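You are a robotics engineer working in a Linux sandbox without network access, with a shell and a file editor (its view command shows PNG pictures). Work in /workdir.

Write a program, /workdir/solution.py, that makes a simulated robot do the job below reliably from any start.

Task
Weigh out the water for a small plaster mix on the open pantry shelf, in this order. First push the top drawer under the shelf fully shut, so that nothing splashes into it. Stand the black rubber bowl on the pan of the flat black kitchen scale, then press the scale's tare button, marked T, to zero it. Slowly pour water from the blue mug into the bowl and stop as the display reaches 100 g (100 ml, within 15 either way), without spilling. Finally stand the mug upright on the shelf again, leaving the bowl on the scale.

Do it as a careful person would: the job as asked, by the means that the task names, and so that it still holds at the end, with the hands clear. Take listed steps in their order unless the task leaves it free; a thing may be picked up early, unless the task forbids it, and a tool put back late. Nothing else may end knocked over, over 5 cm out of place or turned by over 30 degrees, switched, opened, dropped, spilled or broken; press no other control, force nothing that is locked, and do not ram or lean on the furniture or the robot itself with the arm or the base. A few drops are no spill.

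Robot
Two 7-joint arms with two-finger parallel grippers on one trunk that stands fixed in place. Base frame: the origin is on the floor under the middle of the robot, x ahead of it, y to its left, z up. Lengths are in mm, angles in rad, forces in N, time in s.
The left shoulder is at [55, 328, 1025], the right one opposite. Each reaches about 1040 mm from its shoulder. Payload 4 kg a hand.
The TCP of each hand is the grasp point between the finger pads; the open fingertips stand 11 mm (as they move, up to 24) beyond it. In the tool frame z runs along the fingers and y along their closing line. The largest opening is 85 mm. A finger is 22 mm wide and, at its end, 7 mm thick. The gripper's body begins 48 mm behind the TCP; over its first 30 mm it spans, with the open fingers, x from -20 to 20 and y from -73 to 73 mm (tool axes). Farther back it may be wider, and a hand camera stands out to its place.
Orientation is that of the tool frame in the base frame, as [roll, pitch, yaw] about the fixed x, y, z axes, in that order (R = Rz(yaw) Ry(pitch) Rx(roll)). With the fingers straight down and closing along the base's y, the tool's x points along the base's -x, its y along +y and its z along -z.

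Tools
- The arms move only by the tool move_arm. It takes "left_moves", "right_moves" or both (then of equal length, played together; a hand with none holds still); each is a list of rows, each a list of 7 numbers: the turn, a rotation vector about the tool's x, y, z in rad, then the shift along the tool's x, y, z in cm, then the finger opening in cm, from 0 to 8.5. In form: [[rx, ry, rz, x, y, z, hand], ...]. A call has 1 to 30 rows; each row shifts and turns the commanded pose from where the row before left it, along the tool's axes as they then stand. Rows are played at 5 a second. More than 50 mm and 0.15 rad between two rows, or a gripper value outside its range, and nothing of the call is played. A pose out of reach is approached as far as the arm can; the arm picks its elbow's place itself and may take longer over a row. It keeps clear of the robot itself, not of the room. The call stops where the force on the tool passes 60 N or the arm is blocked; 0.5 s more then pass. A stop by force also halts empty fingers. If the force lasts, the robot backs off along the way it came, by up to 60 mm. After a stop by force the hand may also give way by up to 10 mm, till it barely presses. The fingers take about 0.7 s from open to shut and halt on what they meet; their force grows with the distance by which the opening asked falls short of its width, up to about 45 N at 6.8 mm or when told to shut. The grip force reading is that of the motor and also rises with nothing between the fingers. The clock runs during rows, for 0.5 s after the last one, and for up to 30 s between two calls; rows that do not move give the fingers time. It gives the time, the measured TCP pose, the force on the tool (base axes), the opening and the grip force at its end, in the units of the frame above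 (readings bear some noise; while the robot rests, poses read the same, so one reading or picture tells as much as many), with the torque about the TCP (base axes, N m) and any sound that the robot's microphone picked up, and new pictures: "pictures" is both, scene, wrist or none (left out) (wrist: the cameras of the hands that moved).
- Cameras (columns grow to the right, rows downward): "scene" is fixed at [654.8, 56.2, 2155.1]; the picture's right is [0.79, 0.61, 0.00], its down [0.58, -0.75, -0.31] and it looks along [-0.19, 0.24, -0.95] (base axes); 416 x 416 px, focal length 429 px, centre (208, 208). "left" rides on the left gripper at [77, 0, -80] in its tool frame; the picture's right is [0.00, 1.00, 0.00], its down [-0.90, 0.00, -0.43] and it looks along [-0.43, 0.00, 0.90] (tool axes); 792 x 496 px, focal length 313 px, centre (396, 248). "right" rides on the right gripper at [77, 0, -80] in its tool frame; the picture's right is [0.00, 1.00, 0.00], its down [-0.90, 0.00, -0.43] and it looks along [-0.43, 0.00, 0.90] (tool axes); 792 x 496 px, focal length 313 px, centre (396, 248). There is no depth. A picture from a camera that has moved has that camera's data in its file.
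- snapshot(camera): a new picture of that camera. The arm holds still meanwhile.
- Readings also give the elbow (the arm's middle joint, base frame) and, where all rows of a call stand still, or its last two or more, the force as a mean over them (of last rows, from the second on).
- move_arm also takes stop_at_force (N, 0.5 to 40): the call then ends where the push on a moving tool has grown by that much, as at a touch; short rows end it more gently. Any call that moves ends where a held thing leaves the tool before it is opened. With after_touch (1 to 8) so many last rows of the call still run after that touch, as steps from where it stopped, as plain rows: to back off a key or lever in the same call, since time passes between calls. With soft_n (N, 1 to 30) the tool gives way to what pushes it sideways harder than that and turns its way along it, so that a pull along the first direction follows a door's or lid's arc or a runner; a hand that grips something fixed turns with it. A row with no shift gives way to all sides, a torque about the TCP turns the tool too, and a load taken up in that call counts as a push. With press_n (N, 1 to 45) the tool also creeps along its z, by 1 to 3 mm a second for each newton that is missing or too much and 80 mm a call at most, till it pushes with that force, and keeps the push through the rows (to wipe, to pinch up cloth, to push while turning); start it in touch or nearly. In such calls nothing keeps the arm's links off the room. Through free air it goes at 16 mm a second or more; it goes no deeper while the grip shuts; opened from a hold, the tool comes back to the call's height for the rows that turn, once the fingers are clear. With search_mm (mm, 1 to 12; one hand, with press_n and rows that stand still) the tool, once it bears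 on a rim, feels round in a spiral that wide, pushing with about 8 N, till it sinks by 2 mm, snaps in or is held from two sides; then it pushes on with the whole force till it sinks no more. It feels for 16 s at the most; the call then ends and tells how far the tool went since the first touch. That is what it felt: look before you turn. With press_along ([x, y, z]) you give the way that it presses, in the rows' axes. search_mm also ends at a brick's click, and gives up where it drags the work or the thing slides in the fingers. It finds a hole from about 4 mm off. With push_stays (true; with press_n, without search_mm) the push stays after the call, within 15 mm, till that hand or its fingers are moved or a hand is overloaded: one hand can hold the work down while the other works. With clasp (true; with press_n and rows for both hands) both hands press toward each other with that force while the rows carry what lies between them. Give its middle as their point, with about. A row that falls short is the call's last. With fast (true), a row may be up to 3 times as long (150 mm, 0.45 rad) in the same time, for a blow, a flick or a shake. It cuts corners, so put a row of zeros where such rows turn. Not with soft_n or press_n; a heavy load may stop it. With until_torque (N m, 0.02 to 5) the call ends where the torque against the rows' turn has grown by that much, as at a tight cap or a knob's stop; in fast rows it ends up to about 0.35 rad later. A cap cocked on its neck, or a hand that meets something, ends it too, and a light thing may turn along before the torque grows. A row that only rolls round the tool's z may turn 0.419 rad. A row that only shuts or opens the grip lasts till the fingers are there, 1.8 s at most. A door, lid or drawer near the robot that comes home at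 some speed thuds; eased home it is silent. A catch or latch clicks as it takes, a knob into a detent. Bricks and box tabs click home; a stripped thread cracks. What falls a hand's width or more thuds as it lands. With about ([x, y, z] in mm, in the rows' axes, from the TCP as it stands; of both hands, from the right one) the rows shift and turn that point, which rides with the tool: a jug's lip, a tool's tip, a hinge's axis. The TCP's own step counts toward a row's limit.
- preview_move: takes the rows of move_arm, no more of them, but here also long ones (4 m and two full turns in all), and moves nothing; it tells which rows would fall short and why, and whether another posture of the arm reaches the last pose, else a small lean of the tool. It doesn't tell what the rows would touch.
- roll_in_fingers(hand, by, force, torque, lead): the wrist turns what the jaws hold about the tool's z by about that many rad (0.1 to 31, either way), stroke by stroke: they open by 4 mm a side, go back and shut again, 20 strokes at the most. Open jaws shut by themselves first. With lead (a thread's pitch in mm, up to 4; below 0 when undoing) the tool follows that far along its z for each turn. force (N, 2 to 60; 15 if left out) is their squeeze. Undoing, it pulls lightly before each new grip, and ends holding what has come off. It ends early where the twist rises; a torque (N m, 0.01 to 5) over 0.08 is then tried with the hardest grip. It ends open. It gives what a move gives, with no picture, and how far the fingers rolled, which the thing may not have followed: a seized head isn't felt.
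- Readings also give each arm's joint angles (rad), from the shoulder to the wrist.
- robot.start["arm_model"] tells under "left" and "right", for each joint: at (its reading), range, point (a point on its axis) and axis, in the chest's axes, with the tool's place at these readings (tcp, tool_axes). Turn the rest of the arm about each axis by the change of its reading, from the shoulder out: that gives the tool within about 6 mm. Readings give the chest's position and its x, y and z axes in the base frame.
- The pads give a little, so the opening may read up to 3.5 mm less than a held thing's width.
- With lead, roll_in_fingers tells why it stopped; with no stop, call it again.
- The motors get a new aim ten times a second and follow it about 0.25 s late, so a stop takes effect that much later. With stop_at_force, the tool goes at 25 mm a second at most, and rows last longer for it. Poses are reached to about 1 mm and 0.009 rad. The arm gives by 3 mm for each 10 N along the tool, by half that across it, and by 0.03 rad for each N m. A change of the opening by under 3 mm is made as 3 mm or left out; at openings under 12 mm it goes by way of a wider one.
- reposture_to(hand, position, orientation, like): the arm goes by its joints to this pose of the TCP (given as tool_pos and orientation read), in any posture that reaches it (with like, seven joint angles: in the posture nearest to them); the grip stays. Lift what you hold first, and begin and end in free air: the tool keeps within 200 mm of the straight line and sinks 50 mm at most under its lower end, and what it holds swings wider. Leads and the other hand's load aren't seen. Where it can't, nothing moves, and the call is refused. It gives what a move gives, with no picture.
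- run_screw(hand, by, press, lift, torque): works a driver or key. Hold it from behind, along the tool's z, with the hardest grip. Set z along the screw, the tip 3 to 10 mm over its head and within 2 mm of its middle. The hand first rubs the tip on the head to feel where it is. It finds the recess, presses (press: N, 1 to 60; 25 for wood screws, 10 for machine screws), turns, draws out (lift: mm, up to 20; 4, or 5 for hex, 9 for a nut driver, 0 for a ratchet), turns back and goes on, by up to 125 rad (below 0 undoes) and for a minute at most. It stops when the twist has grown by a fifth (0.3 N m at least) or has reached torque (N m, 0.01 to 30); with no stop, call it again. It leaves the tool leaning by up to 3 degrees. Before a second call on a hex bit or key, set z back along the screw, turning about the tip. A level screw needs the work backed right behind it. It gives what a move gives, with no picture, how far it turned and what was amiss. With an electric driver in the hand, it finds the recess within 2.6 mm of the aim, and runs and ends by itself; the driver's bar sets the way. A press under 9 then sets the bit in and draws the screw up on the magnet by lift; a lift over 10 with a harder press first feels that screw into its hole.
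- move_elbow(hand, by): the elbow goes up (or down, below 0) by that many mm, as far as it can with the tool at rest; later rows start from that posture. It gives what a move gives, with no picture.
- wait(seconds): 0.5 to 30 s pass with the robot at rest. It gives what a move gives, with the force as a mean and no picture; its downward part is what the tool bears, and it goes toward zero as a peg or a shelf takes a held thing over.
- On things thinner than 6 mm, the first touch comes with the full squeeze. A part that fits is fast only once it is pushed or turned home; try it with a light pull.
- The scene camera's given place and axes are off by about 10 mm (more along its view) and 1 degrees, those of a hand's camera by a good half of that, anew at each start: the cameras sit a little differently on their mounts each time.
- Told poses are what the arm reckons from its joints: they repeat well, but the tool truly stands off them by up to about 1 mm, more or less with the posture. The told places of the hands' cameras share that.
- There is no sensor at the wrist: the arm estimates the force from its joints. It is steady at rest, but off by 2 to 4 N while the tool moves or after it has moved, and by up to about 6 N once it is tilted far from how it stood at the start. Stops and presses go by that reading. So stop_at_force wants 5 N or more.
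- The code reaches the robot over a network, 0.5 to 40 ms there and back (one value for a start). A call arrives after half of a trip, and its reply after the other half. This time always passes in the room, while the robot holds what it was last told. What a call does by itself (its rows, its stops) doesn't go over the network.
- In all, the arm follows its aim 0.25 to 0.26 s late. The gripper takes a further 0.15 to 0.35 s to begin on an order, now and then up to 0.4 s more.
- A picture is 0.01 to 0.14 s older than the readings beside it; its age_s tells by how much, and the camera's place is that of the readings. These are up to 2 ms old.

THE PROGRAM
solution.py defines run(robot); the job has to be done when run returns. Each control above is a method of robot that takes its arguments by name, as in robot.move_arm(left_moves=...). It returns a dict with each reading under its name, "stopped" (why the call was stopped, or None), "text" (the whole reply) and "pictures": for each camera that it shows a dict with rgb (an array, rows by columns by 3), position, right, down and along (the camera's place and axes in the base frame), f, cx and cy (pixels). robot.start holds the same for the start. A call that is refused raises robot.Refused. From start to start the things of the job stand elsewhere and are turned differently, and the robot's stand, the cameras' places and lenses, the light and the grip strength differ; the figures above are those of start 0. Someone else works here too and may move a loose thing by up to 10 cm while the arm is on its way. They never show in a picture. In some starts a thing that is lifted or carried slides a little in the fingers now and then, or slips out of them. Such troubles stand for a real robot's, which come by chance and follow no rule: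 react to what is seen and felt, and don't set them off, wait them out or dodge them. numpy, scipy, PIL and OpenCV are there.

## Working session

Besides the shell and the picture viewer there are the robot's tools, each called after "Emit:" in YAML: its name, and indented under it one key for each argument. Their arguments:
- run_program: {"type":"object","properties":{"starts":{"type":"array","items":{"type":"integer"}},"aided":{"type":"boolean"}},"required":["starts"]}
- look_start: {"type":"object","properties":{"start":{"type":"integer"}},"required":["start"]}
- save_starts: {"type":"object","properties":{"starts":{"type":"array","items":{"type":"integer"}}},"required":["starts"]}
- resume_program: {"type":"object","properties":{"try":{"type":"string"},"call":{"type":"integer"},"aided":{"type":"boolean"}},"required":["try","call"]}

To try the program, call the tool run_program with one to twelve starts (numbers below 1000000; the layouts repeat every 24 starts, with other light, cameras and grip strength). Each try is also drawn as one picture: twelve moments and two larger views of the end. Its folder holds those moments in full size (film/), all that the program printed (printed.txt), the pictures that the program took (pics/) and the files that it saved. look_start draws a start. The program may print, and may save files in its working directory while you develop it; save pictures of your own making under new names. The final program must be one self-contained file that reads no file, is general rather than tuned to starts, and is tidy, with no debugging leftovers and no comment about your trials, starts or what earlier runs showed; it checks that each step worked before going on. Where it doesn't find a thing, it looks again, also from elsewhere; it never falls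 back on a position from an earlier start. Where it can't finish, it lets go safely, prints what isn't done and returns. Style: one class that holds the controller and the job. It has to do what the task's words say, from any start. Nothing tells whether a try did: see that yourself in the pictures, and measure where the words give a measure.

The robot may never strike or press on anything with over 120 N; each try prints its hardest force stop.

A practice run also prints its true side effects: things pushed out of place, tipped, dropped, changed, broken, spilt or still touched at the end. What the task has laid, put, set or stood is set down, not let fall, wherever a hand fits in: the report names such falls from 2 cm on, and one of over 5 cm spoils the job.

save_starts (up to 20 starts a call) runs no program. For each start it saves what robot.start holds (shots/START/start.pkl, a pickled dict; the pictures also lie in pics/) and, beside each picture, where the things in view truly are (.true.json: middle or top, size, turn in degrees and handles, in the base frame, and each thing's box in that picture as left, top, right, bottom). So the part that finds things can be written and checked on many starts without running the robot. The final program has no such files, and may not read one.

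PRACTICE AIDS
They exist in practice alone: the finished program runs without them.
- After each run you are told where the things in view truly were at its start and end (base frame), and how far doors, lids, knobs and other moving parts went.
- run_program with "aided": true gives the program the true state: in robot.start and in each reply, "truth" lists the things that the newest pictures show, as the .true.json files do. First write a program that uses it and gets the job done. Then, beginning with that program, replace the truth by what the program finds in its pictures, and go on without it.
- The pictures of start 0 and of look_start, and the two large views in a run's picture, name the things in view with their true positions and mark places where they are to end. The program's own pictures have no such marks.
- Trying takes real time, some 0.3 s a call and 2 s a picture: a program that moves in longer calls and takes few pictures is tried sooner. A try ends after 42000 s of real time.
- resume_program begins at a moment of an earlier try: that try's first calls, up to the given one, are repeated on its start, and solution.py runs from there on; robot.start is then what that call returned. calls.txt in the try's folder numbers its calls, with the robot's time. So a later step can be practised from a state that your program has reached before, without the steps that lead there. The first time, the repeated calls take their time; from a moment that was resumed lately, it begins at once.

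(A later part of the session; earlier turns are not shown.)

```bash
cd /workdir/dev; cat job.py; echo ------------; cat act0.py
```

```text
    # ---- Ways for the steps of the job ----

    def drawer_ways(self, hand):
        """Pushes on the drawer's top rail with shut fingers: ready, at the rail, shut."""
        bay = self.things["bay"]
        across, slant, dip, roll = choices(np.arange(-240, 241, 60), np.arange(-45, 46, 15) * DEG,
                                           np.array([5, 15, 25]) * DEG, np.array([-90, 0, 90]) * DEG)
        tool = bay @ along(X, across) @ along(Z, RAIL_MIDDLE) @ aim(np.pi / 2 + slant, dip, roll)
        tool = tool @ along(Z, -self.fingertip(0) + 2)
        inward = bay[:3, 1]
        corners = carry(tool, [(x, y, self.fingertip(0) - 1) for x in (-10, 10) for y in (-6.5, 6.5)])
        lead = corners[np.arange(len(tool)), np.argmax(corners @ inward, 1)] - place_of(bay)
        tool = along(Z, 0.7 * (RAIL_MIDDLE - lead[:, 2])) @ along(inward, -lead @ inward) @ tool
        ways = chain(*[along(inward, depth) @ tool for depth in (self.rail - 35, RAIL_SHUT + 5)])
        cost = self.hand_cost(hand, ways, 0, drawer=None) + np.abs(across) / 300 + np.abs(slant) + 0.3 * np.abs(roll)
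        return ways, cost + self.hand_cost(hand, ways[:, :1], WIDE, things=2, drawer=10)

    def pinches(self, hand, name):
        """Grips on a vessel's rim, one finger inside, with their costs."""
        vessel = self.things[name]
        foot, rim, height, _ = WALLS[name]
        veer, dip, side = choices(np.arange(-60, 61, 15) * DEG, np.arange(30, 81, 10) * DEG, (-1, 1))
        lean = np.arctan((rim - foot) / height)
        grips = (frame(place_of(vessel)) @ about(Z, self.bearing(hand, vessel) + veer) @ along(Y, side * rim)
                 @ along(Z, height) @ about(X, -side * lean) @ along(Z, -10) @ aim(0, dip) @ along(Z, -8))
        ways = self.approach(grips, 45)
        cost = self.hand_cost(hand, ways, PINCH_OPEN, **{name: 1.5}, **({"handle": 4} if name == "mug" else {}))
        return ways, cost + 0.3 * np.abs(veer) + np.maximum(0, 55 * DEG - dip) * 2

    def approach(self, grips, back):
        """Ways to the grips: from above the things, to just before the vessel, to the grip."""
        before = grips @ along(Z, -back)
        return chain(self.lifted(before @ along(Z, -45)), before, grips)

    def move_ways(self, hand, name, pinches, cost, spots, turns, lift):
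        """Ways that pinch a vessel, carry it to one of the spots, turned, and leave it there."""
        vessel = self.things[name]
        good = np.argsort(cost + self.overreach(hand, pinches))[:min(np.isfinite(cost).sum(), 24)]
        pick, spot, turn = choices(good, range(len(spots)), turns)
        pick, spot = pick.astype(int), spot.astype(int)
        start = np.tile(vessel, (len(pick), 1, 1))
        end = frame(spots[spot] - place_of(vessel)) @ start @ about(Z, turn)
        level = np.maximum(vessel[2, 3], end[:, 2, 3]) + lift
        load = chain(start, along(Z, level - vessel[2, 3]) @ start, along(Z, level - end[:, 2, 3]) @ end, end)
        tools = load @ (np.linalg.inv(vessel) @ pinches[pick, -1])[:, None]
        leave = self.approach(tools[:, -1], 45)[:, ::-1]
        free = {name: None, **({"handle": None} if name == "mug" else {})}
        cost = cost[pick] + self.overreach(hand, chain(tools, leave))
        alive = np.isfinite(cost)
        if alive.any():
            cost[alive] += self.hand_cost(hand, chain(tools, leave)[alive], 20, **free) / 2
            cost[alive] += self.load_cost(hand, load[alive, 1:3], name, walls=0, scale=3) / 2
        return chain(pinches[pick], tools[:, 1:], leave[:, 1:]), cost, end

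    def bowl_ways(self, hand):
        pan = carry(self.things["scale"], [PAN])
        swing = self.bearing(hand, frame(pan[0])) - self.bearing(hand, self.things["bowl"])
        turns = swing + np.arange(-45, 46, 15) * DEG
        return self.move_ways(hand, "bowl", *self.pinches(hand, "bowl"), pan, turns, 15)[:2]

    def tare_ways(self, hand):
        """Presses on the button with the lowest edge of the shut fingers: above, near, down."""
        button = frame(carry(self.things["scale"], [BUTTON])[0])
        veer, dip = choices(np.arange(-45, 46, 15) * DEG, np.arange(25, 81, 10) * DEG)
        press = button @ aim(self.bearing(hand, button) + veer, dip) @ frame((9, 0, 1 - self.fingertip(0)))
        ways = chain(self.lifted(press @ along(Z, -40)), along(Z, 15) @ press, along(Z, -4) @ press)
        cost = self.hand_cost(hand, ways, 0, scale=None) + 0.3 * np.abs(veer) + np.abs(dip - 60 * DEG)
        return ways, cost

    def clasps(self, hand):
        """Grips round the mug's body, with their costs."""
        mug = self.things["mug"]
        veer, dip, height = choices(np.arange(-78, 79, 6) * DEG, np.arange(10, 61, 10) * DEG, (50, 60, 70))
        grips = frame(place_of(mug)) @ along(Z, height) @ aim(self.bearing(hand, mug) + veer, dip)
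        ways = self.approach(grips, 65)
        cost = self.hand_cost(hand, ways, WIDE, mug=1.5, handle=4, walls=6) + self.overreach(hand, ways)
        return ways, cost + 0.3 * np.abs(veer) + (height - 50) / 40

    def pour_poses(self, hold, lip, heading, tilts):
        """The mug's poses over the bowl at each tilt, as low as it and the hand can go.

        hold is the tool in the mug's frame and lip the angle on its rim that pours; the tool
        keeps its heading throughout. Slow water clings to the mug's side, so that side stays
        over the bowl from lip to foot. Also returns the lip's heights over the bowl's rim.
        """
        _, radius, height, _ = WALLS["mug"]
        tilted = about(Y, tilts) @ (frame((-radius, 0, -height)) @ about(Z, -lip))[:, None]
        facing = heading[:, None] - heading_of((tilted @ hold[:, None])[..., :3, 2])
        poses = about(Z, facing) @ along(X, np.interp(tilts / DEG, *LIP_PAST_MIDDLE)) @ tilted
        hand, mug = self.hand_balls(2 * radius)[:-3], self.vessel_balls("mug")
        centres = np.concatenate([carry(poses @ hold[:, None], hand[:, :3]), carry(poses, mug[:, :3])], 2)
        radii = np.r_[hand[:, 3], mug[:, 3]]
        _, rim, depth, _ = WALLS["bowl"]
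        outside = np.hypot(centres[..., 0], centres[..., 1]) - rim
        floor = 9 - np.clip(np.abs(outside) - radii - 9, 0, np.where(outside > 0, depth - 5, 14))
        rise = (floor + radii - centres[..., 2]).max(2)
        return frame(place_of(self.things["bowl"])) @ along(Z, depth + rise) @ poses, rise

    def pour_ways(self, hand, most=16):
        """Ways that clasp the mug, bring it over the bowl and tilt it, with their costs and settings."""
        mug = self.things["mug"]
        clasps, cost = self.clasps(hand)
        good = np.argsort(cost)[:np.isfinite(cost).sum()]
        if not len(good):
            return clasps, cost, None
        good = good[np.unique((np.linspace(0, 1, most) ** 1.5 * (len(good) - 1) * 0.9).astype(int))]
        pick, aside, veer = choices(good, ASIDES, np.arange(-45, 46, 15) * DEG)
        hold = np.linalg.inv(mug) @ clasps[pick.astype(int), -1]
        lip = heading_of(hold[:, :3, 2]) + aside
        ok = np.cos(lip) < np.cos(55 * DEG)
        pick, aside, veer, hold, lip = pick[ok].astype(int), aside[ok], veer[ok], hold[ok], lip[ok]
        if not ok.any():
            return clasps, cost + np.inf, None
        heading = self.bearing(hand, self.things["bowl"]) + veer
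        tilts = np.array([0, 20, 40, 55, 70, 80]) * DEG
        poses, rise = self.pour_poses(hold, lip, heading, tilts)
        start = np.tile(mug, (len(pick), 1, 1))
        load = chain(start, along(Z, poses[:, 0, 2, 3] - mug[2, 3]) @ start, poses)
        tools = load @ hold[:, None]
        cost = cost[pick] + self.overreach(hand, tools) + rise[:, 3:].mean(1) / 15 + 0.3 * np.abs(veer)
        cost += np.maximum(0, np.abs(aside) - 30 * DEG) * 8
        alive = np.isfinite(cost)
        if alive.any():
            cost[alive] += self.hand_cost(hand, tools[alive, 1:], 78, mug=None, handle=None, bowl=4, walls=4) / 2
            cost[alive] += self.load_cost(hand, load[alive, 1:], "mug", bowl=2, walls=0) / 2
        return chain(clasps[pick], tools[:, 1:]), cost, (hold, lip, heading)

    def watch_ways(self, hand, busy):
        """Poses whose camera sees the display past the balls that the other arm will sweep."""
        display = self.things["scale"] @ frame(DISPLAY)
        veer, dip, distance, above = choices(np.arange(-90, 91, 15) * DEG, np.arange(30, 71, 10) * DEG,
                                             (170, 220, 280, 350, 430), (5 * DEG, 22 * DEG))
        heading = self.bearing(hand, display) + veer
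        eyes = frame(place_of(display)) @ aim(heading, dip) @ along(Z, -distance)
        tools = eyes @ about(Y, 25.5 * DEG - above) @ frame(-place_of(CAMERA))
        ways = chain(self.lifted(tools), tools)
        cost = self.hand_cost(hand, ways, WIDE, robot=None) + self.overreach(hand, ways)
        cost += distance / np.sqrt(np.sin(dip)) / 100
        alive = np.flatnonzero(np.isfinite(cost))
        balls = self.hand_balls(WIDE)
        spare = (ball_gap(np.float32(carry(ways[alive], balls[:, :3])), busy) - balls[:, 3]).min((1, 2)) - 35
        corners = carry(display, [(x, y, 0) for x in (-30, 0, 30) for y in (-12, 12)])
        sight = corners[:, None] + (place_of(eyes)[alive, None, None] - corners[:, None]) * np.linspace(0.05, 1, 20)[:, None]
        seen = np.minimum(ball_gap(np.float32(sight), busy), self.gap("bowl", sight, hand)).min((1, 2))
        cost[alive] += np.where((spare < 0) | (seen < 0), np.inf, 2 * np.exp(-np.abs(spare) / 25) + 2 * np.exp(-np.abs(seen) / 10))
        return ways, cost
------------

    # ---- The job ----

    def choose(self, ways_for, hands=HANDS):
        plans = []
        for hand in hands:
            ways, cost = ways_for(hand)[:2]
            plans.append((*self.plan(hand, ways, cost), hand, ways))
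        total, index, track, hand, ways = min(plans, key=lambda plan: plan[0])
        if not np.isfinite(total):
            raise RuntimeError("no plan")
        self.swing(hand, track[0])
        self.go(hand, ways[index, 0])
        return hand, ways[index]

    def again(self, hand, ways_for):
        ways, cost, *more = ways_for(hand)
        total, index, track = self.plan(hand, ways, cost, from_here=True)
        print('again', total)
        if not np.isfinite(total):
            raise RuntimeError("no plan again")
        return ways[index], [m[index] for m in more[0]] if more else None

    def snap(self, cam):
        r = self.robot.snapshot(camera=cam)
        self.tr(r)

    def tr(self, r):
        for t in r.get('truth') or []: self.truth[t['name']] = t
        self.things.update(things(self.truth, frame))

    def show(self, hand, what):
        s = self.state
        print(f"t={s['time']:.1f}", what, hand, (np.linalg.inv(self.things['bay']) @ self.pose(hand))[:3, 3].round(1), 'F', s[hand+'_ft_force'], s[hand+'_ft_torque'], 'w', s[hand+'_grip_width'], s[hand+'_grip_force'], 'stop', s['stopped'], [l for l in s['text'].split('\n') if 'heard' in l])

    def run(self):
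        self.truth = {}
        self.tr(self.robot.start)
        for hand in HANDS: self.go(hand, along(Z, 70) @ self.command[hand])
        for hand in HANDS: self.park(hand)
        for c in ('scene', 'left', 'right'): self.snap(c)
        hand, way = self.choose(self.drawer_ways)
        self.grip(hand, 0); self.snap(hand); self.show(hand, 'ready')
        inward = self.things['bay'][:3, 1]
        self.feel(hand, along(inward, 60) @ way[0], 6); self.show(hand, 'touch')
        while (place_of(way[1]) - place_of(self.command[hand])) @ inward > 35:
            self.go(hand, along(inward, 20) @ self.command[hand], step=8); self.show(hand, 'push')
        self.snap(hand); print(self.truth['top pantry drawer']['now'])
        for k in range(2):
            self.feel(hand, along(inward, 10) @ way[1], 12); self.show(hand, 'home')
            self.snap(hand); print(self.truth['top pantry drawer']['now'])
        self.go(hand, way[0]); self.snap(hand); print(self.truth['top pantry drawer']['now'])
        self.rail = RAIL_SHUT
        self.grip(hand, WIDE); self.park(hand); self.snap('scene')

        hand, way = self.choose(self.bowl_ways)
        self.grip(hand, PINCH_OPEN); self.snap(hand)
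        way, _ = self.again(hand, self.bowl_ways)
        self.go(hand, way[0], way[1]); was = self.things['bowl']; self.snap(hand)
        if np.abs(was - self.things['bowl']).max() > 3:
            print('MOVED'); self.go(hand, way[0]); way, _ = self.again(hand, self.bowl_ways); self.go(hand, way[0], way[1]); self.snap(hand)
        self.feel(hand, way[2], 10, step=8); self.show(hand, 'in')
        self.grip(hand, 0); self.show(hand, 'pinch'); self.snap(hand); print(self.truth['rubber bowl'])
        self.go(hand, way[3], step=12); self.show(hand, 'lift'); self.snap(hand); print(self.truth['rubber bowl'])
        self.go(hand, way[4], step=20); self.show(hand, 'over'); self.snap(hand); self.snap('scene'); print(self.truth['rubber bowl'])
        self.feel(hand, along(Z, -6) @ way[5], 5, step=3); self.show(hand, 'down'); self.snap(hand); print(self.truth['rubber bowl'])
        self.grip(hand, PINCH_OPEN)
        self.go(hand, way[6], way[7], step=15); self.snap(hand); print(self.truth['rubber bowl'])
        self.park(hand); self.snap('scene')

        hand, way = self.choose(self.tare_ways)
        self.grip(hand, 0); self.snap(hand)
        way, _ = self.again(hand, self.tare_ways)
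        self.go(hand, way[0], way[1]); self.snap(hand)
        self.feel(hand, way[2], 8, step=2); self.show(hand, 'tare')
        self.go(hand, way[1], way[0]); self.grip(hand, WIDE); self.snap(hand)
        self.park(hand); self.snap('scene')

        plans = []
        for hand in HANDS:
            ways, cost, more = self.pour_ways(hand)
            plans.append((*self.plan(hand, ways, cost), hand, ways))
        total, index, track, hand, ways = min(plans, key=lambda plan: plan[0])
        busy = self.body_balls(hand, track[len(track) // 2::3])
        eye = self.other(hand)
        self.swing(hand, track[0]); self.go(hand, ways[index, 0]); self.snap(hand)
        way, (hold, lip, heading) = self.again(hand, self.pour_ways)
        self.go(hand, way[0], way[1]); was = self.things['mug']; self.snap(hand)
        if np.abs(was - self.things['mug']).max() > 3:
            print('MOVED'); self.go(hand, way[0]); way, (hold, lip, heading) = self.again(hand, self.pour_ways); self.go(hand, way[0], way[1]); self.snap(hand)
        track = self.postures(hand, way[None, 2:], from_here=True)[1][0]
        busy = self.body_balls(hand, track[::3])
        loads = fill(way[None, 4:])[0, ::2] @ np.linalg.inv(hold)
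        busy = np.vstack([busy, np.column_stack([carry(loads, [(0, 0, 25), (0, 0, 70), (55, 0, 55)]).reshape(-1, 3), np.tile([48, 48, 30], len(loads))])])
        _, watch = self.choose(lambda h: self.watch_ways(h, busy), [eye])
        self.go(eye, watch[1]); self.snap(eye)
        self.feel(hand, way[2], 10, step=8); self.show(hand, 'in')
        self.grip(hand, 0); self.show(hand, 'clasp'); self.snap(hand); print(self.truth['mug'])
        self.go(hand, way[3], step=10); self.show(hand, 'lift'); self.snap(hand); print(self.truth['mug'])
        self.go(hand, way[4], step=10, turn=0.05); self.show(hand, 'over'); self.snap(hand); print(self.truth['mug'])
        tilts = np.arange(0, 91) * DEG
        bowl = self.things['bowl']
        poses = self.pour_poses(hold[None], lip[None], heading[None], tilts)[0][0] @ hold
        last = 0
        for k in (15, 25, 30, 35, 40, 44, 48, 51, 54, 57, 60, 62, 64, 66, 68, 70):
            self.play(hand, poses[last + 1:k + 1]); last = k
            self.show(hand, f'tilt {k}'); self.snap(eye); print(self.truth['mug'], self.truth['rubber bowl'])
            if k in (57, 66):
                self.state = self.robot.wait(seconds=2); self.snap(eye); self.snap(hand)
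        self.play(hand, poses[:last:3][::-1]); self.snap(eye)
        self.go(hand, way[3], step=10, turn=0.05); self.go(hand, along(Z, 10) @ way[2], step=10); self.snap(hand)
        self.feel(hand, along(Z, -6) @ way[2], 6, step=3); self.show(hand, 'down')
        self.grip(hand, WIDE); self.go(hand, way[1], way[0], step=15); self.snap(hand)
        self.go(eye, watch[0]); self.park(eye); self.park(hand); self.snap('scene')
        print(self.truth)


def run(robot):
    np.set_printoptions(precision=2, suppress=True, linewidth=200)
    WaterWeigher(robot).run()
```

```bash
cd /workdir/dev; cat v0.py; echo -----; cat lay.py; echo -----; cat off1.py; echo ------; cat off2.py; echo -----; cat pm.py; cat mkexp.sh; echo -----; cat v1.py; cat v7.py; cat v12.py; ls ../runs; ls ../runs/*011*; cat ../shots/2/pics/000_scene.true.json
```

```text
import sys,time,pickle,json; sys.path.insert(0,'/workdir/dev')
import lay
from mont import mont
exec(''.join(open(f'/workdir/dev/{n}.py').read() for n in ('core','see','job')))
np.set_printoptions(precision=1, suppress=True, linewidth=200)
class Fake:
    def __init__(s,i): s.start=pickle.load(open(f'/workdir/shots/{i}/start.pkl','rb'))
def draw(w,view,rgb,items,z=2,mask=None):
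    im=np.array(rgb)
    if mask: im=np.where(np.isnan(w.feature(view,mask))[...,None],im*0.6+(60,0,0),im).astype(np.uint8)
    im=cv2.resize(im,None,fx=z,fy=z,interpolation=cv2.INTER_CUBIC)
    for name,pose in items:
        m,n,s,_=w.trace(view,name,pose[None])
        for p,q in zip(m[0],n[0]):
            if np.isfinite(p).all() and np.isfinite(q).all() and np.abs(p).max()<5000:
                p=(p+.5)*z-.5; cv2.line(im,tuple(np.int32(p*16)),tuple(np.int32((p+q*4)*16)),(255,255,0),1,cv2.LINE_AA,4)
    return im
def err(a,b):
    d=np.linalg.inv(a)@b; return np.r_[d[:3,3],np.degrees(turn_of(d))]
def oldpic(f):
    j=json.load(open(f[:-4]+'.json')); j['rgb']=cv2.imread(f)[...,::-1].copy(); return j
def oldview(w,f,width=85.2):
    p=oldpic(f); cam=f.split('_')[-1][:-4]; w.state=dict(w.state)
    if cam!='scene':
        axes=np.transpose([p['right'],p['down'],p['along']]); T=frame(p['position'],Rotation.from_matrix(axes).as_rotvec())@np.linalg.inv(CAMERA)
        w.state[cam+'_tool_pos']=T[:3,3]; w.state[cam+'_orientation']=Rotation.from_matrix(T[:3,:3]).as_euler('xyz'); w.state[cam+'_grip_width']=width
    v=w.view(cam,p)
    if cam!='scene': v.robot=[b for b in v.robot if len(b)>1]
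    return v,p['rgb']
def pads(w,v):
    hand=v.camera; tool=v.told@np.linalg.inv(CAMERA); w.mount[hand]=np.eye(4)
    P=v.told@frame(np.column_stack(choices(np.arange(-12,13,1.5),np.arange(-12,13,1.5),np.arange(-20,21,2.5))))@np.linalg.inv(CAMERA)
    p,s=w.search(v,'pads',P)
    p,q=w.align(v,'pads',p,(4,4,6,.005,.005,.005),pivot=p@CAMERA,reach=1.6)
    w.mount[hand]=np.linalg.inv(v.told)@tool@np.linalg.inv(p)@v.told
    return s,q,tool
-----
import pickle, json, numpy as np
def truth(i):
    t={}
    for j in (i%24,i%24+24):
        for c in ['scene','left','right']:
            try: t.update({x['name']:x for x in json.load(open(f'/workdir/shots/{j}/pics/000_{c}.true.json'))['things']})
            except FileNotFoundError: pass
    return t
def things(t,frame):
    out={}
    if 'top pantry drawer' in t:
        d=t['top pantry drawer']; a=-np.array(d['axis']); a/=np.linalg.norm(a); yaw=np.arctan2(a[1],a[0])-np.pi/2
        U=np.array([np.cos(yaw),np.sin(yaw),0]); c=np.array(d['handles'][0])+a*(219+d['now'])-U*13.1; c[2]=1034
        out['bay']=frame(c,(0,0,yaw))
    if 'rubber bowl' in t:
        b=t['rubber bowl']; out['bowl']=frame([*b['centre'][:2],b['foot_top_z'][0]])
    if 'mug' in t:
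        m=t['mug']; a=np.radians(m['yaw']); out['mug']=frame([m['centre'][0]-19*np.cos(a),m['centre'][1]-19*np.sin(a),m['foot_top_z'][0]],(0,0,a))
    if 'kitchen scale' in t:
        s=t['kitchen scale']; out['scale']=frame([*s['centre'][:2],1034],(0,0,np.radians(s['yaw'])))
    elif 'kitchen scale pan' in t:
        s=t['kitchen scale pan']; out['scale']=frame([*s['top'][:2],1034],(0,0,np.radians(s['yaw'])))@frame((0,-18,0))
    return out
-----
import sys,time; sys.path.insert(0,'dev')
import lay,pickle
exec(open('dev/core.py').read()+open('dev/job.py').read())
np.set_printoptions(precision=2, suppress=True, linewidth=200)
class Fake:
    def __init__(s,i): s.start=pickle.load(open(f'shots/{i}/start.pkl','rb')); s.n=0
    def reposture_to(s,hand,position,orientation,like):
        st=dict(s.w.state); st[hand+'_tool_pos']=position; st[hand+'_orientation']=orientation; st[hand+'_joint angles']=like; s.n+=1; return st
def desc(w,h,T): 
    z=T[:3,2]; return f"veer {np.degrees((heading_of(z)-w.bearing(h,T)+np.pi)%(2*np.pi)-np.pi):.0f} dip {np.degrees(np.arcsin(-z[2])):.0f} z {T[2,3]-1034:.0f}"
for i in map(int,sys.argv[1:]):
    r=Fake(i); w=WaterWeigher(r); r.w=w; w.things=lay.things(lay.truth(i),frame); t0=time.time()
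    print('=====',i,{k:(np.linalg.inv(w.things['bay'])@v)[:2,3].round() for k,v in w.things.items()})
    for h in HANDS:
        q=w.solve(h,w.joints(h)[None],(along(Z,70)@w.pose(h))[None],10)[0][0]; w.state=dict(w.state); w.state[h+'_joint angles']=q
    for h in HANDS: w.park(h)
    print('park',r.n,[place_of(w.pose(h)) for h in HANDS],round(time.time()-t0,1))
    def both(name,f,k=-1):
        for h in HANDS:
            t0=time.time(); out=f(h); c,j,tr=w.plan(h,out[0],out[1]); 
            if np.isfinite(c): print(' ',name,h,'cost %.1f (hand %.1f) n=%d'%(c,out[1][j],np.isfinite(out[1]).sum()),desc(w,h,out[0][j,k]),tr[0],round(time.time()-t0,1), ('lip %.0f aside %.0f'%(np.degrees(out[2][1][j]),np.degrees(out[2][1][j]-heading_of(out[2][0][j,:3,2])))+' '+desc(w,h,out[0][j,-2])) if name=='pour' else '')
    both('drawer',w.drawer_ways); w.rail=RAIL_SHUT
    both('bowl',w.bowl_ways,2)
    w.things['bowl']=frame(carry(w.things['scale'],[PAN])[0])
    both('tare',w.tare_ways)
    both('pour',w.pour_ways,2)
------
import sys,time; sys.path.insert(0,'dev')
import lay,pickle
exec(open('dev/core.py').read()+open('dev/job.py').read())
np.set_printoptions(precision=2, suppress=True, linewidth=200)
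class Fake:
    def __init__(s,i): s.start=pickle.load(open(f'shots/{i}/start.pkl','rb')); s.n=0
    def reposture_to(s,hand,position,orientation,like):
        st=dict(s.w.state); st[hand+'_tool_pos']=position; st[hand+'_orientation']=orientation; st[hand+'_joint angles']=like; s.n+=1; return st
def desc(w,h,T): 
    z=T[:3,2]; return f"veer {np.degrees((heading_of(z)-w.bearing(h,T)+np.pi)%(2*np.pi)-np.pi):.0f} dip {np.degrees(np.arcsin(-z[2])):.0f} z {T[2,3]-1034:.0f}"
for i in map(int,sys.argv[1:]):
    r=Fake(i); w=WaterWeigher(r); r.w=w; w.things=lay.things(lay.truth(i),frame); t0=time.time()
    print('=====',i,{k:(np.linalg.inv(w.things['bay'])@v)[:2,3].round() for k,v in w.things.items()})
    for h in HANDS:
        q=w.solve(h,w.joints(h)[None],(along(Z,70)@w.pose(h))[None],10)[0][0]; w.state=dict(w.state); w.state[h+'_joint angles']=q
    for h in HANDS: w.park(h)
    0 and print('park',r.n,[place_of(w.pose(h)) for h in HANDS],round(time.time()-t0,1))
    def both(name,f,k=-1):
        for h in HANDS:
            t0=time.time(); out=f(h); c,j,tr=w.plan(h,out[0],out[1]); 
            if np.isfinite(c): print(' ',name,h,'cost %.1f (hand %.1f) n=%d'%(c,out[1][j],np.isfinite(out[1]).sum()),desc(w,h,out[0][j,k]),tr[0],round(time.time()-t0,1), ('lip %.0f aside %.0f'%(np.degrees(out[2][1][j]),np.degrees(out[2][1][j]-heading_of(out[2][0][j,:3,2])))+' '+desc(w,h,out[0][j,-2])) if name=='pour' else '')
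    w.rail=RAIL_SHUT
    w.things['bowl']=frame(carry(w.things['scale'],[PAN])[0])
    both('pour',w.pour_ways,2)
-----
import sys,glob; sys.path.insert(0,'/workdir/dev')
from mont import mont
from PIL import Image, ImageDraw
run=sys.argv[1]; d=sorted(glob.glob(f'/workdir/runs/{run}*'))[-1] if run!='last' else sorted(glob.glob('/workdir/runs/*'))[-1]
cols=int(sys.argv[2]); sc=float(sys.argv[3]); ims=[]
for a in sys.argv[4:]:
    for f in sorted(glob.glob(f'{d}/{a}.png' if '/' in a else f'{d}/pics/{a}*.png')):
        im=Image.open(f).convert('RGB'); ImageDraw.Draw(im).text((4,4),f.split('/')[-1],fill=(255,255,0)); ims.append(im)
mont(ims,cols,sc,'/workdir/dev/m.png'); print(len(ims))
(cat dev/core.py dev/job.py dev/exp1.py; echo; sed -n '/^def things/,$p' dev/lay.py; python3 -c "
import sys; sys.path.insert(0,'dev'); import lay; print('TRUTH=',lay.truth(2))"; echo "$1") > solution.py; python3 -c "import solution"
-----
exec(open('/workdir/dev/v0.py').read())
ims=[];E=[]
for i in map(int,sys.argv[1:]):
    w=WaterWeigher(Fake(i)); T=lay.things(lay.truth(i),frame); pic=w.state['pictures']['scene']; v=w.view('scene',pic)
    t0=time.time()
    yaw,u,d=choices(np.arange(-72,73,3)*DEG,np.arange(-250,251,25),np.arange(650,1151,25))
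    bay,s=w.search(v,'bay',about(Z,yaw-np.pi/2)@frame(np.column_stack([u,d,u*0+SHELF_HEIGHT])))
    bay,q=w.align(v,'bay',bay,(12,12,15,DEG*.7,DEG*.7,DEG*.7),pivot=w.eye(v),reach=20); w.things['bay']=bay0=bay
    out=f'{i} bay {s:.2f} {q:.2f} {err(T["bay"],bay)} {time.time()-t0:.1f}s'
    w.mount['scene']=np.linalg.inv(v.told)@T['bay']@np.linalg.inv(bay)@v.told; w.things['bay']=bay=T['bay']
    for name in ('mug','bowl','scale'):
        reach,radius,_=SOUGHT[name]; t0=time.time()
        u,d,yaw=choices(np.arange(-470,471,1.4*reach),np.arange(-250,221,1.4*reach),np.linspace(0,2*np.pi,int(radius*3/reach)//4*4+1)[:-1] if radius else (0,))
        p,s=w.search(v,name,bay@along(X,u)@along(Y,d)@about(Z,yaw))
        p,q=w.align(v,name,p,(10,10,1,.002,.002,.2 if radius else 0)); w.things[name]=p
        e=err(T[name],p); out+=f' | {name} {s:.2f} {q:.2f} {e[[0,1,5] if radius else [0,1]]} {time.time()-t0:.1f}s'
    E.append([*err(T['bay'],bay0)]+[x for n in ('mug','bowl','scale') for x in (np.linalg.inv(T['bay'])@w.things[n]-np.linalg.inv(T['bay'])@T[n])[:2,3]])
    print(out,flush=True); ims.append(draw(w,v,pic['rgb'],w.things.items(),2,'mug'))
mont(ims[:6],3,0.75,'/workdir/dev/m.png')
print(np.median(E,0)); print(np.median(np.abs(E-np.median(E,0)),0)*1.5)
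exec(open('/workdir/dev/v0.py').read())
w=WaterWeigher(Fake(2)); ims=[]; T0=lay.things(lay.truth(2),frame)
for f in ['005_start2/pics/007_left','005_start2/pics/015_right']: pads(w,oldview(w,f'runs/{f}.png')[0])
on=dict(T0); on['bowl']=frame(carry(T0['scale'],[PAN])[0])
for f,width,T in [('005_start2/pics/004_left',85,T0),('005_start2/pics/006_left',85,T0),('005_start2/pics/007_left',85,T0),('005_start2/pics/008_left',85,T0),('005_start2/pics/015_right',85,T0),('005_start2/pics/023_right',85,T0),('007_start2/pics/055_left',34,T0),('007_start2/pics/057_left',34,T0),('007_start2/pics/073_left',34,on),('007_start2/pics/085_left',0,on),('007_start2/pics/088_left',0,on),('007_start2/pics/102_left',85,on),('007_start2/pics/104_left',85,on),('007_start2/pics/111_right',85,on),('007_start2/pics/171_left',85,on)]:
    v,rgb=oldview(w,f'runs/{f}.png',width); w.things=dict(T); out=f[-9:]; items=[]
    for name in ('bay','mug','bowl','scale'):
        reach,radius,_=SOUGHT[name]; t0=time.time()
        if name=='bay': p,s=T[name],0
        else:
            u,d,yaw=choices(np.arange(-130,131,1.4*reach),np.arange(-130,131,1.4*reach),np.linspace(0,2*np.pi,int(radius*3/reach)//4*4+1)[:-1] if radius else (0,))
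            p,s=w.search(v,name,T[name]@along(X,u)@along(Y,d)@about(Z,yaw))
        p,q=w.align(v,name,p,(10,10,1,.003,.003,.01 if name=='bay' else .2),reach=16 if name=='bay' else 6); items.append((name,p))
        e=np.linalg.inv(T['bay'])@p-np.linalg.inv(T['bay'])@T[name]; out+=f' | {name} {s:.2f} {q:.2f} {np.r_[e[:3,3],err(T[name],p)[5]]}'
    print(out,flush=True); ims.append(draw(w,v,rgb,items,1))
mont(ims,3,.83,'dev/m.png')
exec(open('/workdir/dev/v0.py').read())
S=pickle.load(open('dev/disp.pkl','rb'))
L=[0,60,0,0,3,17,32,51,66,72,82,93,103,116,120,125,122,0,0,11,29,44,65,90,104,96,0,9,28,43,65,91,103,95,95,0,18,34,50,75,100,116,111,111]
w=WaterWeigher(Fake(2)); T=lay.things(lay.truth(2),frame); w.things=T
for h in HANDS: w.calibrate(w.view(h,w.state['pictures'][h])); print(err(np.eye(4),w.mount[h]))
rng=np.random.default_rng(0)
for sc,noise in ((1,0),(.7,2),(.55,3),(.45,3)):
    out=[]; t0=time.time()
    for (f,_),n in zip(S,L):
        v,rgb=oldview(w,f,0 if '085' in f else 85)
        if sc<1:
            p=oldpic(f); r=cv2.resize(rgb,None,fx=sc,fy=sc,interpolation=cv2.INTER_AREA); p.update(rgb=np.clip(r+rng.normal(size=r.shape)*noise,0,255),f=p['f']*sc,cx=p['cx']*sc,cy=p['cy']*sc); rb=v.robot; v=w.view(v.camera,p); v.robot=rb
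        r=w.read(v)
        if r!=n: out.append((n,r))
    print(sc,out,round((time.time()-t0)/44,2))
for i in range(40):
    w=WaterWeigher(Fake(i)); T=lay.things(lay.truth(i),frame); v=w.view('scene',w.state['pictures']['scene'])
    b=w.find_bay(v); w.remount(v,b,T['bay']); w.things['bay']=T['bay']; w.bound_drawer(v); w.things=T; print(i,w.rail,w.read(v),end=' | ')
003_start2
004_start2
005_start2
006_start2
007_start2
008_start2
009_start2
010_start2
011_start2
calls.txt
film
film.png
pics
printed.txt
solution.py
{"time_s": 0.0, "things": [{"name": "top pantry drawer", "centre": [718.0, 15.0, 805.0], "handles": [[474.0, 15.0, 954.0]], "moves": "slides", "axis": [-1.0, 0.0, 0.0], "now": 100.0, "shut_open": [0.0, 430.0], "box": [45, 180, 338, 362]}, {"name": "rubber bowl", "centre": [601.0, -8.0, 1064.0], "size": [120.0, 117.0, 60.0], "yaw": -163.0, "tilt": 0, "foot_top_z": [1034.0, 1094.0], "box": [184, 200, 236, 252]}, {"name": "kitchen scale pan", "top": [728.0, 166.0, 1052.0], "size": [146.0, 140.0], "yaw": -90.0}, {"name": "kitchen scale tare button", "centre": [624.0, 111.0, 1053.0], "handles": [[624.0, 111.0, 1055.0]], "moves": "slides", "axis": [0.0, 0.0, -1.0], "now": -0.0, "shut_open": [0.0, 2.0], "box": [170, 196, 177, 203]}, {"name": "mug", "centre": [635.0, 371.0, 1081.0], "size": [116.0, 78.0, 95.0], "yaw": 23.0, "tilt": 0, "foot_top_z": [1034.0, 1129.0], "handles": [[685.0, 392.0, 1089.0]], "box": [67, 124, 107, 173]}, {"name": "pantry shelf", "top": [796.0, 29.0, 1034.0], "size": [920.0, 440.0], "yaw": -90.0}, {"name": "kitchen scale", "centre": [710.0, 166.0, 1043.0], "size": [170.0, 220.0, 18.0], "yaw": -90.0, "tilt": 0, "foot_top_z": [1034.0, 1052.0], "box": [126, 121, 218, 211]}]}
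```

```bash
cd /workdir; for d in runs/*; do echo "== $d"; wc -l $d/printed.txt; done; cat runs/009_start2/printed.txt | cut -c1-260 | head -90
```

```text
== runs/003_start2
66 runs/003_start2/printed.txt
== runs/004_start2
91 runs/004_start2/printed.txt
== runs/005_start2
54 runs/005_start2/printed.txt
== runs/006_start2
148 runs/006_start2/printed.txt
== runs/007_start2
67 runs/007_start2/printed.txt
== runs/008_start2
10 runs/008_start2/printed.txt
== runs/009_start2
17 runs/009_start2/printed.txt
== runs/010_start2
14 runs/010_start2/printed.txt
== runs/011_start2
14 runs/011_start2/printed.txt
['stopped', 'text', 'time', 'left_tool_pos', 'left_orientation', 'left_ft_force', 'left_mean force', 'left_ft_torque', 'left_grip_width', 'left_grip_force', 'left_joint angles', 'left_elbow', 'right_tool_pos', 'right_orientation', 'right_ft_force', 'right_mean
rise [103. 102. 101. 101. 100. 100.  99.  98.  97.  96.  96.  95.  95.  94.  93.  91.  90.  89.  89.  89.  89.  88.  86.  85.  84.  83.  82.  81.  80.  79.  78.  77.  75.  74.  72.  71.  69.  68.  66.
  65.  64.  63.  62.  61.  61.  61.  60.  58.  56.  54.  53.  51.  49.  48.  47.  46.  45.  45.  44.  43.  42.  41.  40.  39.  38.  37.  36.  36.  35.  34.  33.  32.  31.]
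Traceback (most recent call last):
  File "solution.py", line 615, in run
    WaterWeigher(robot).run()
    ~~~~~~~~~~~~~~~~~~~~~~~^^
  File "solution.py", line 598, in run
    self.go(hand, along(Z, poses[0, 2, 3] - self.pose(hand)[2, 3]) @ self.pose(hand), poses[0], step=15, turn=0.05)
    ~~~~~~~^^^^^^^^^^^^^^^^^^^^^^^^^^^^^^^^^^^^^^^^^^^^^^^^^^^^^^^^^^^^^^^^^^^^^^^^^^^^^^^^^^^^^^^^^^^^^^^^^^^^^^^^
  File "solution.py", line 365, in go
    raise RuntimeError(stopped)
RuntimeError: stopped in row 6 (left hand): the held thing left the tool; the commanded pose is now the measured one
```

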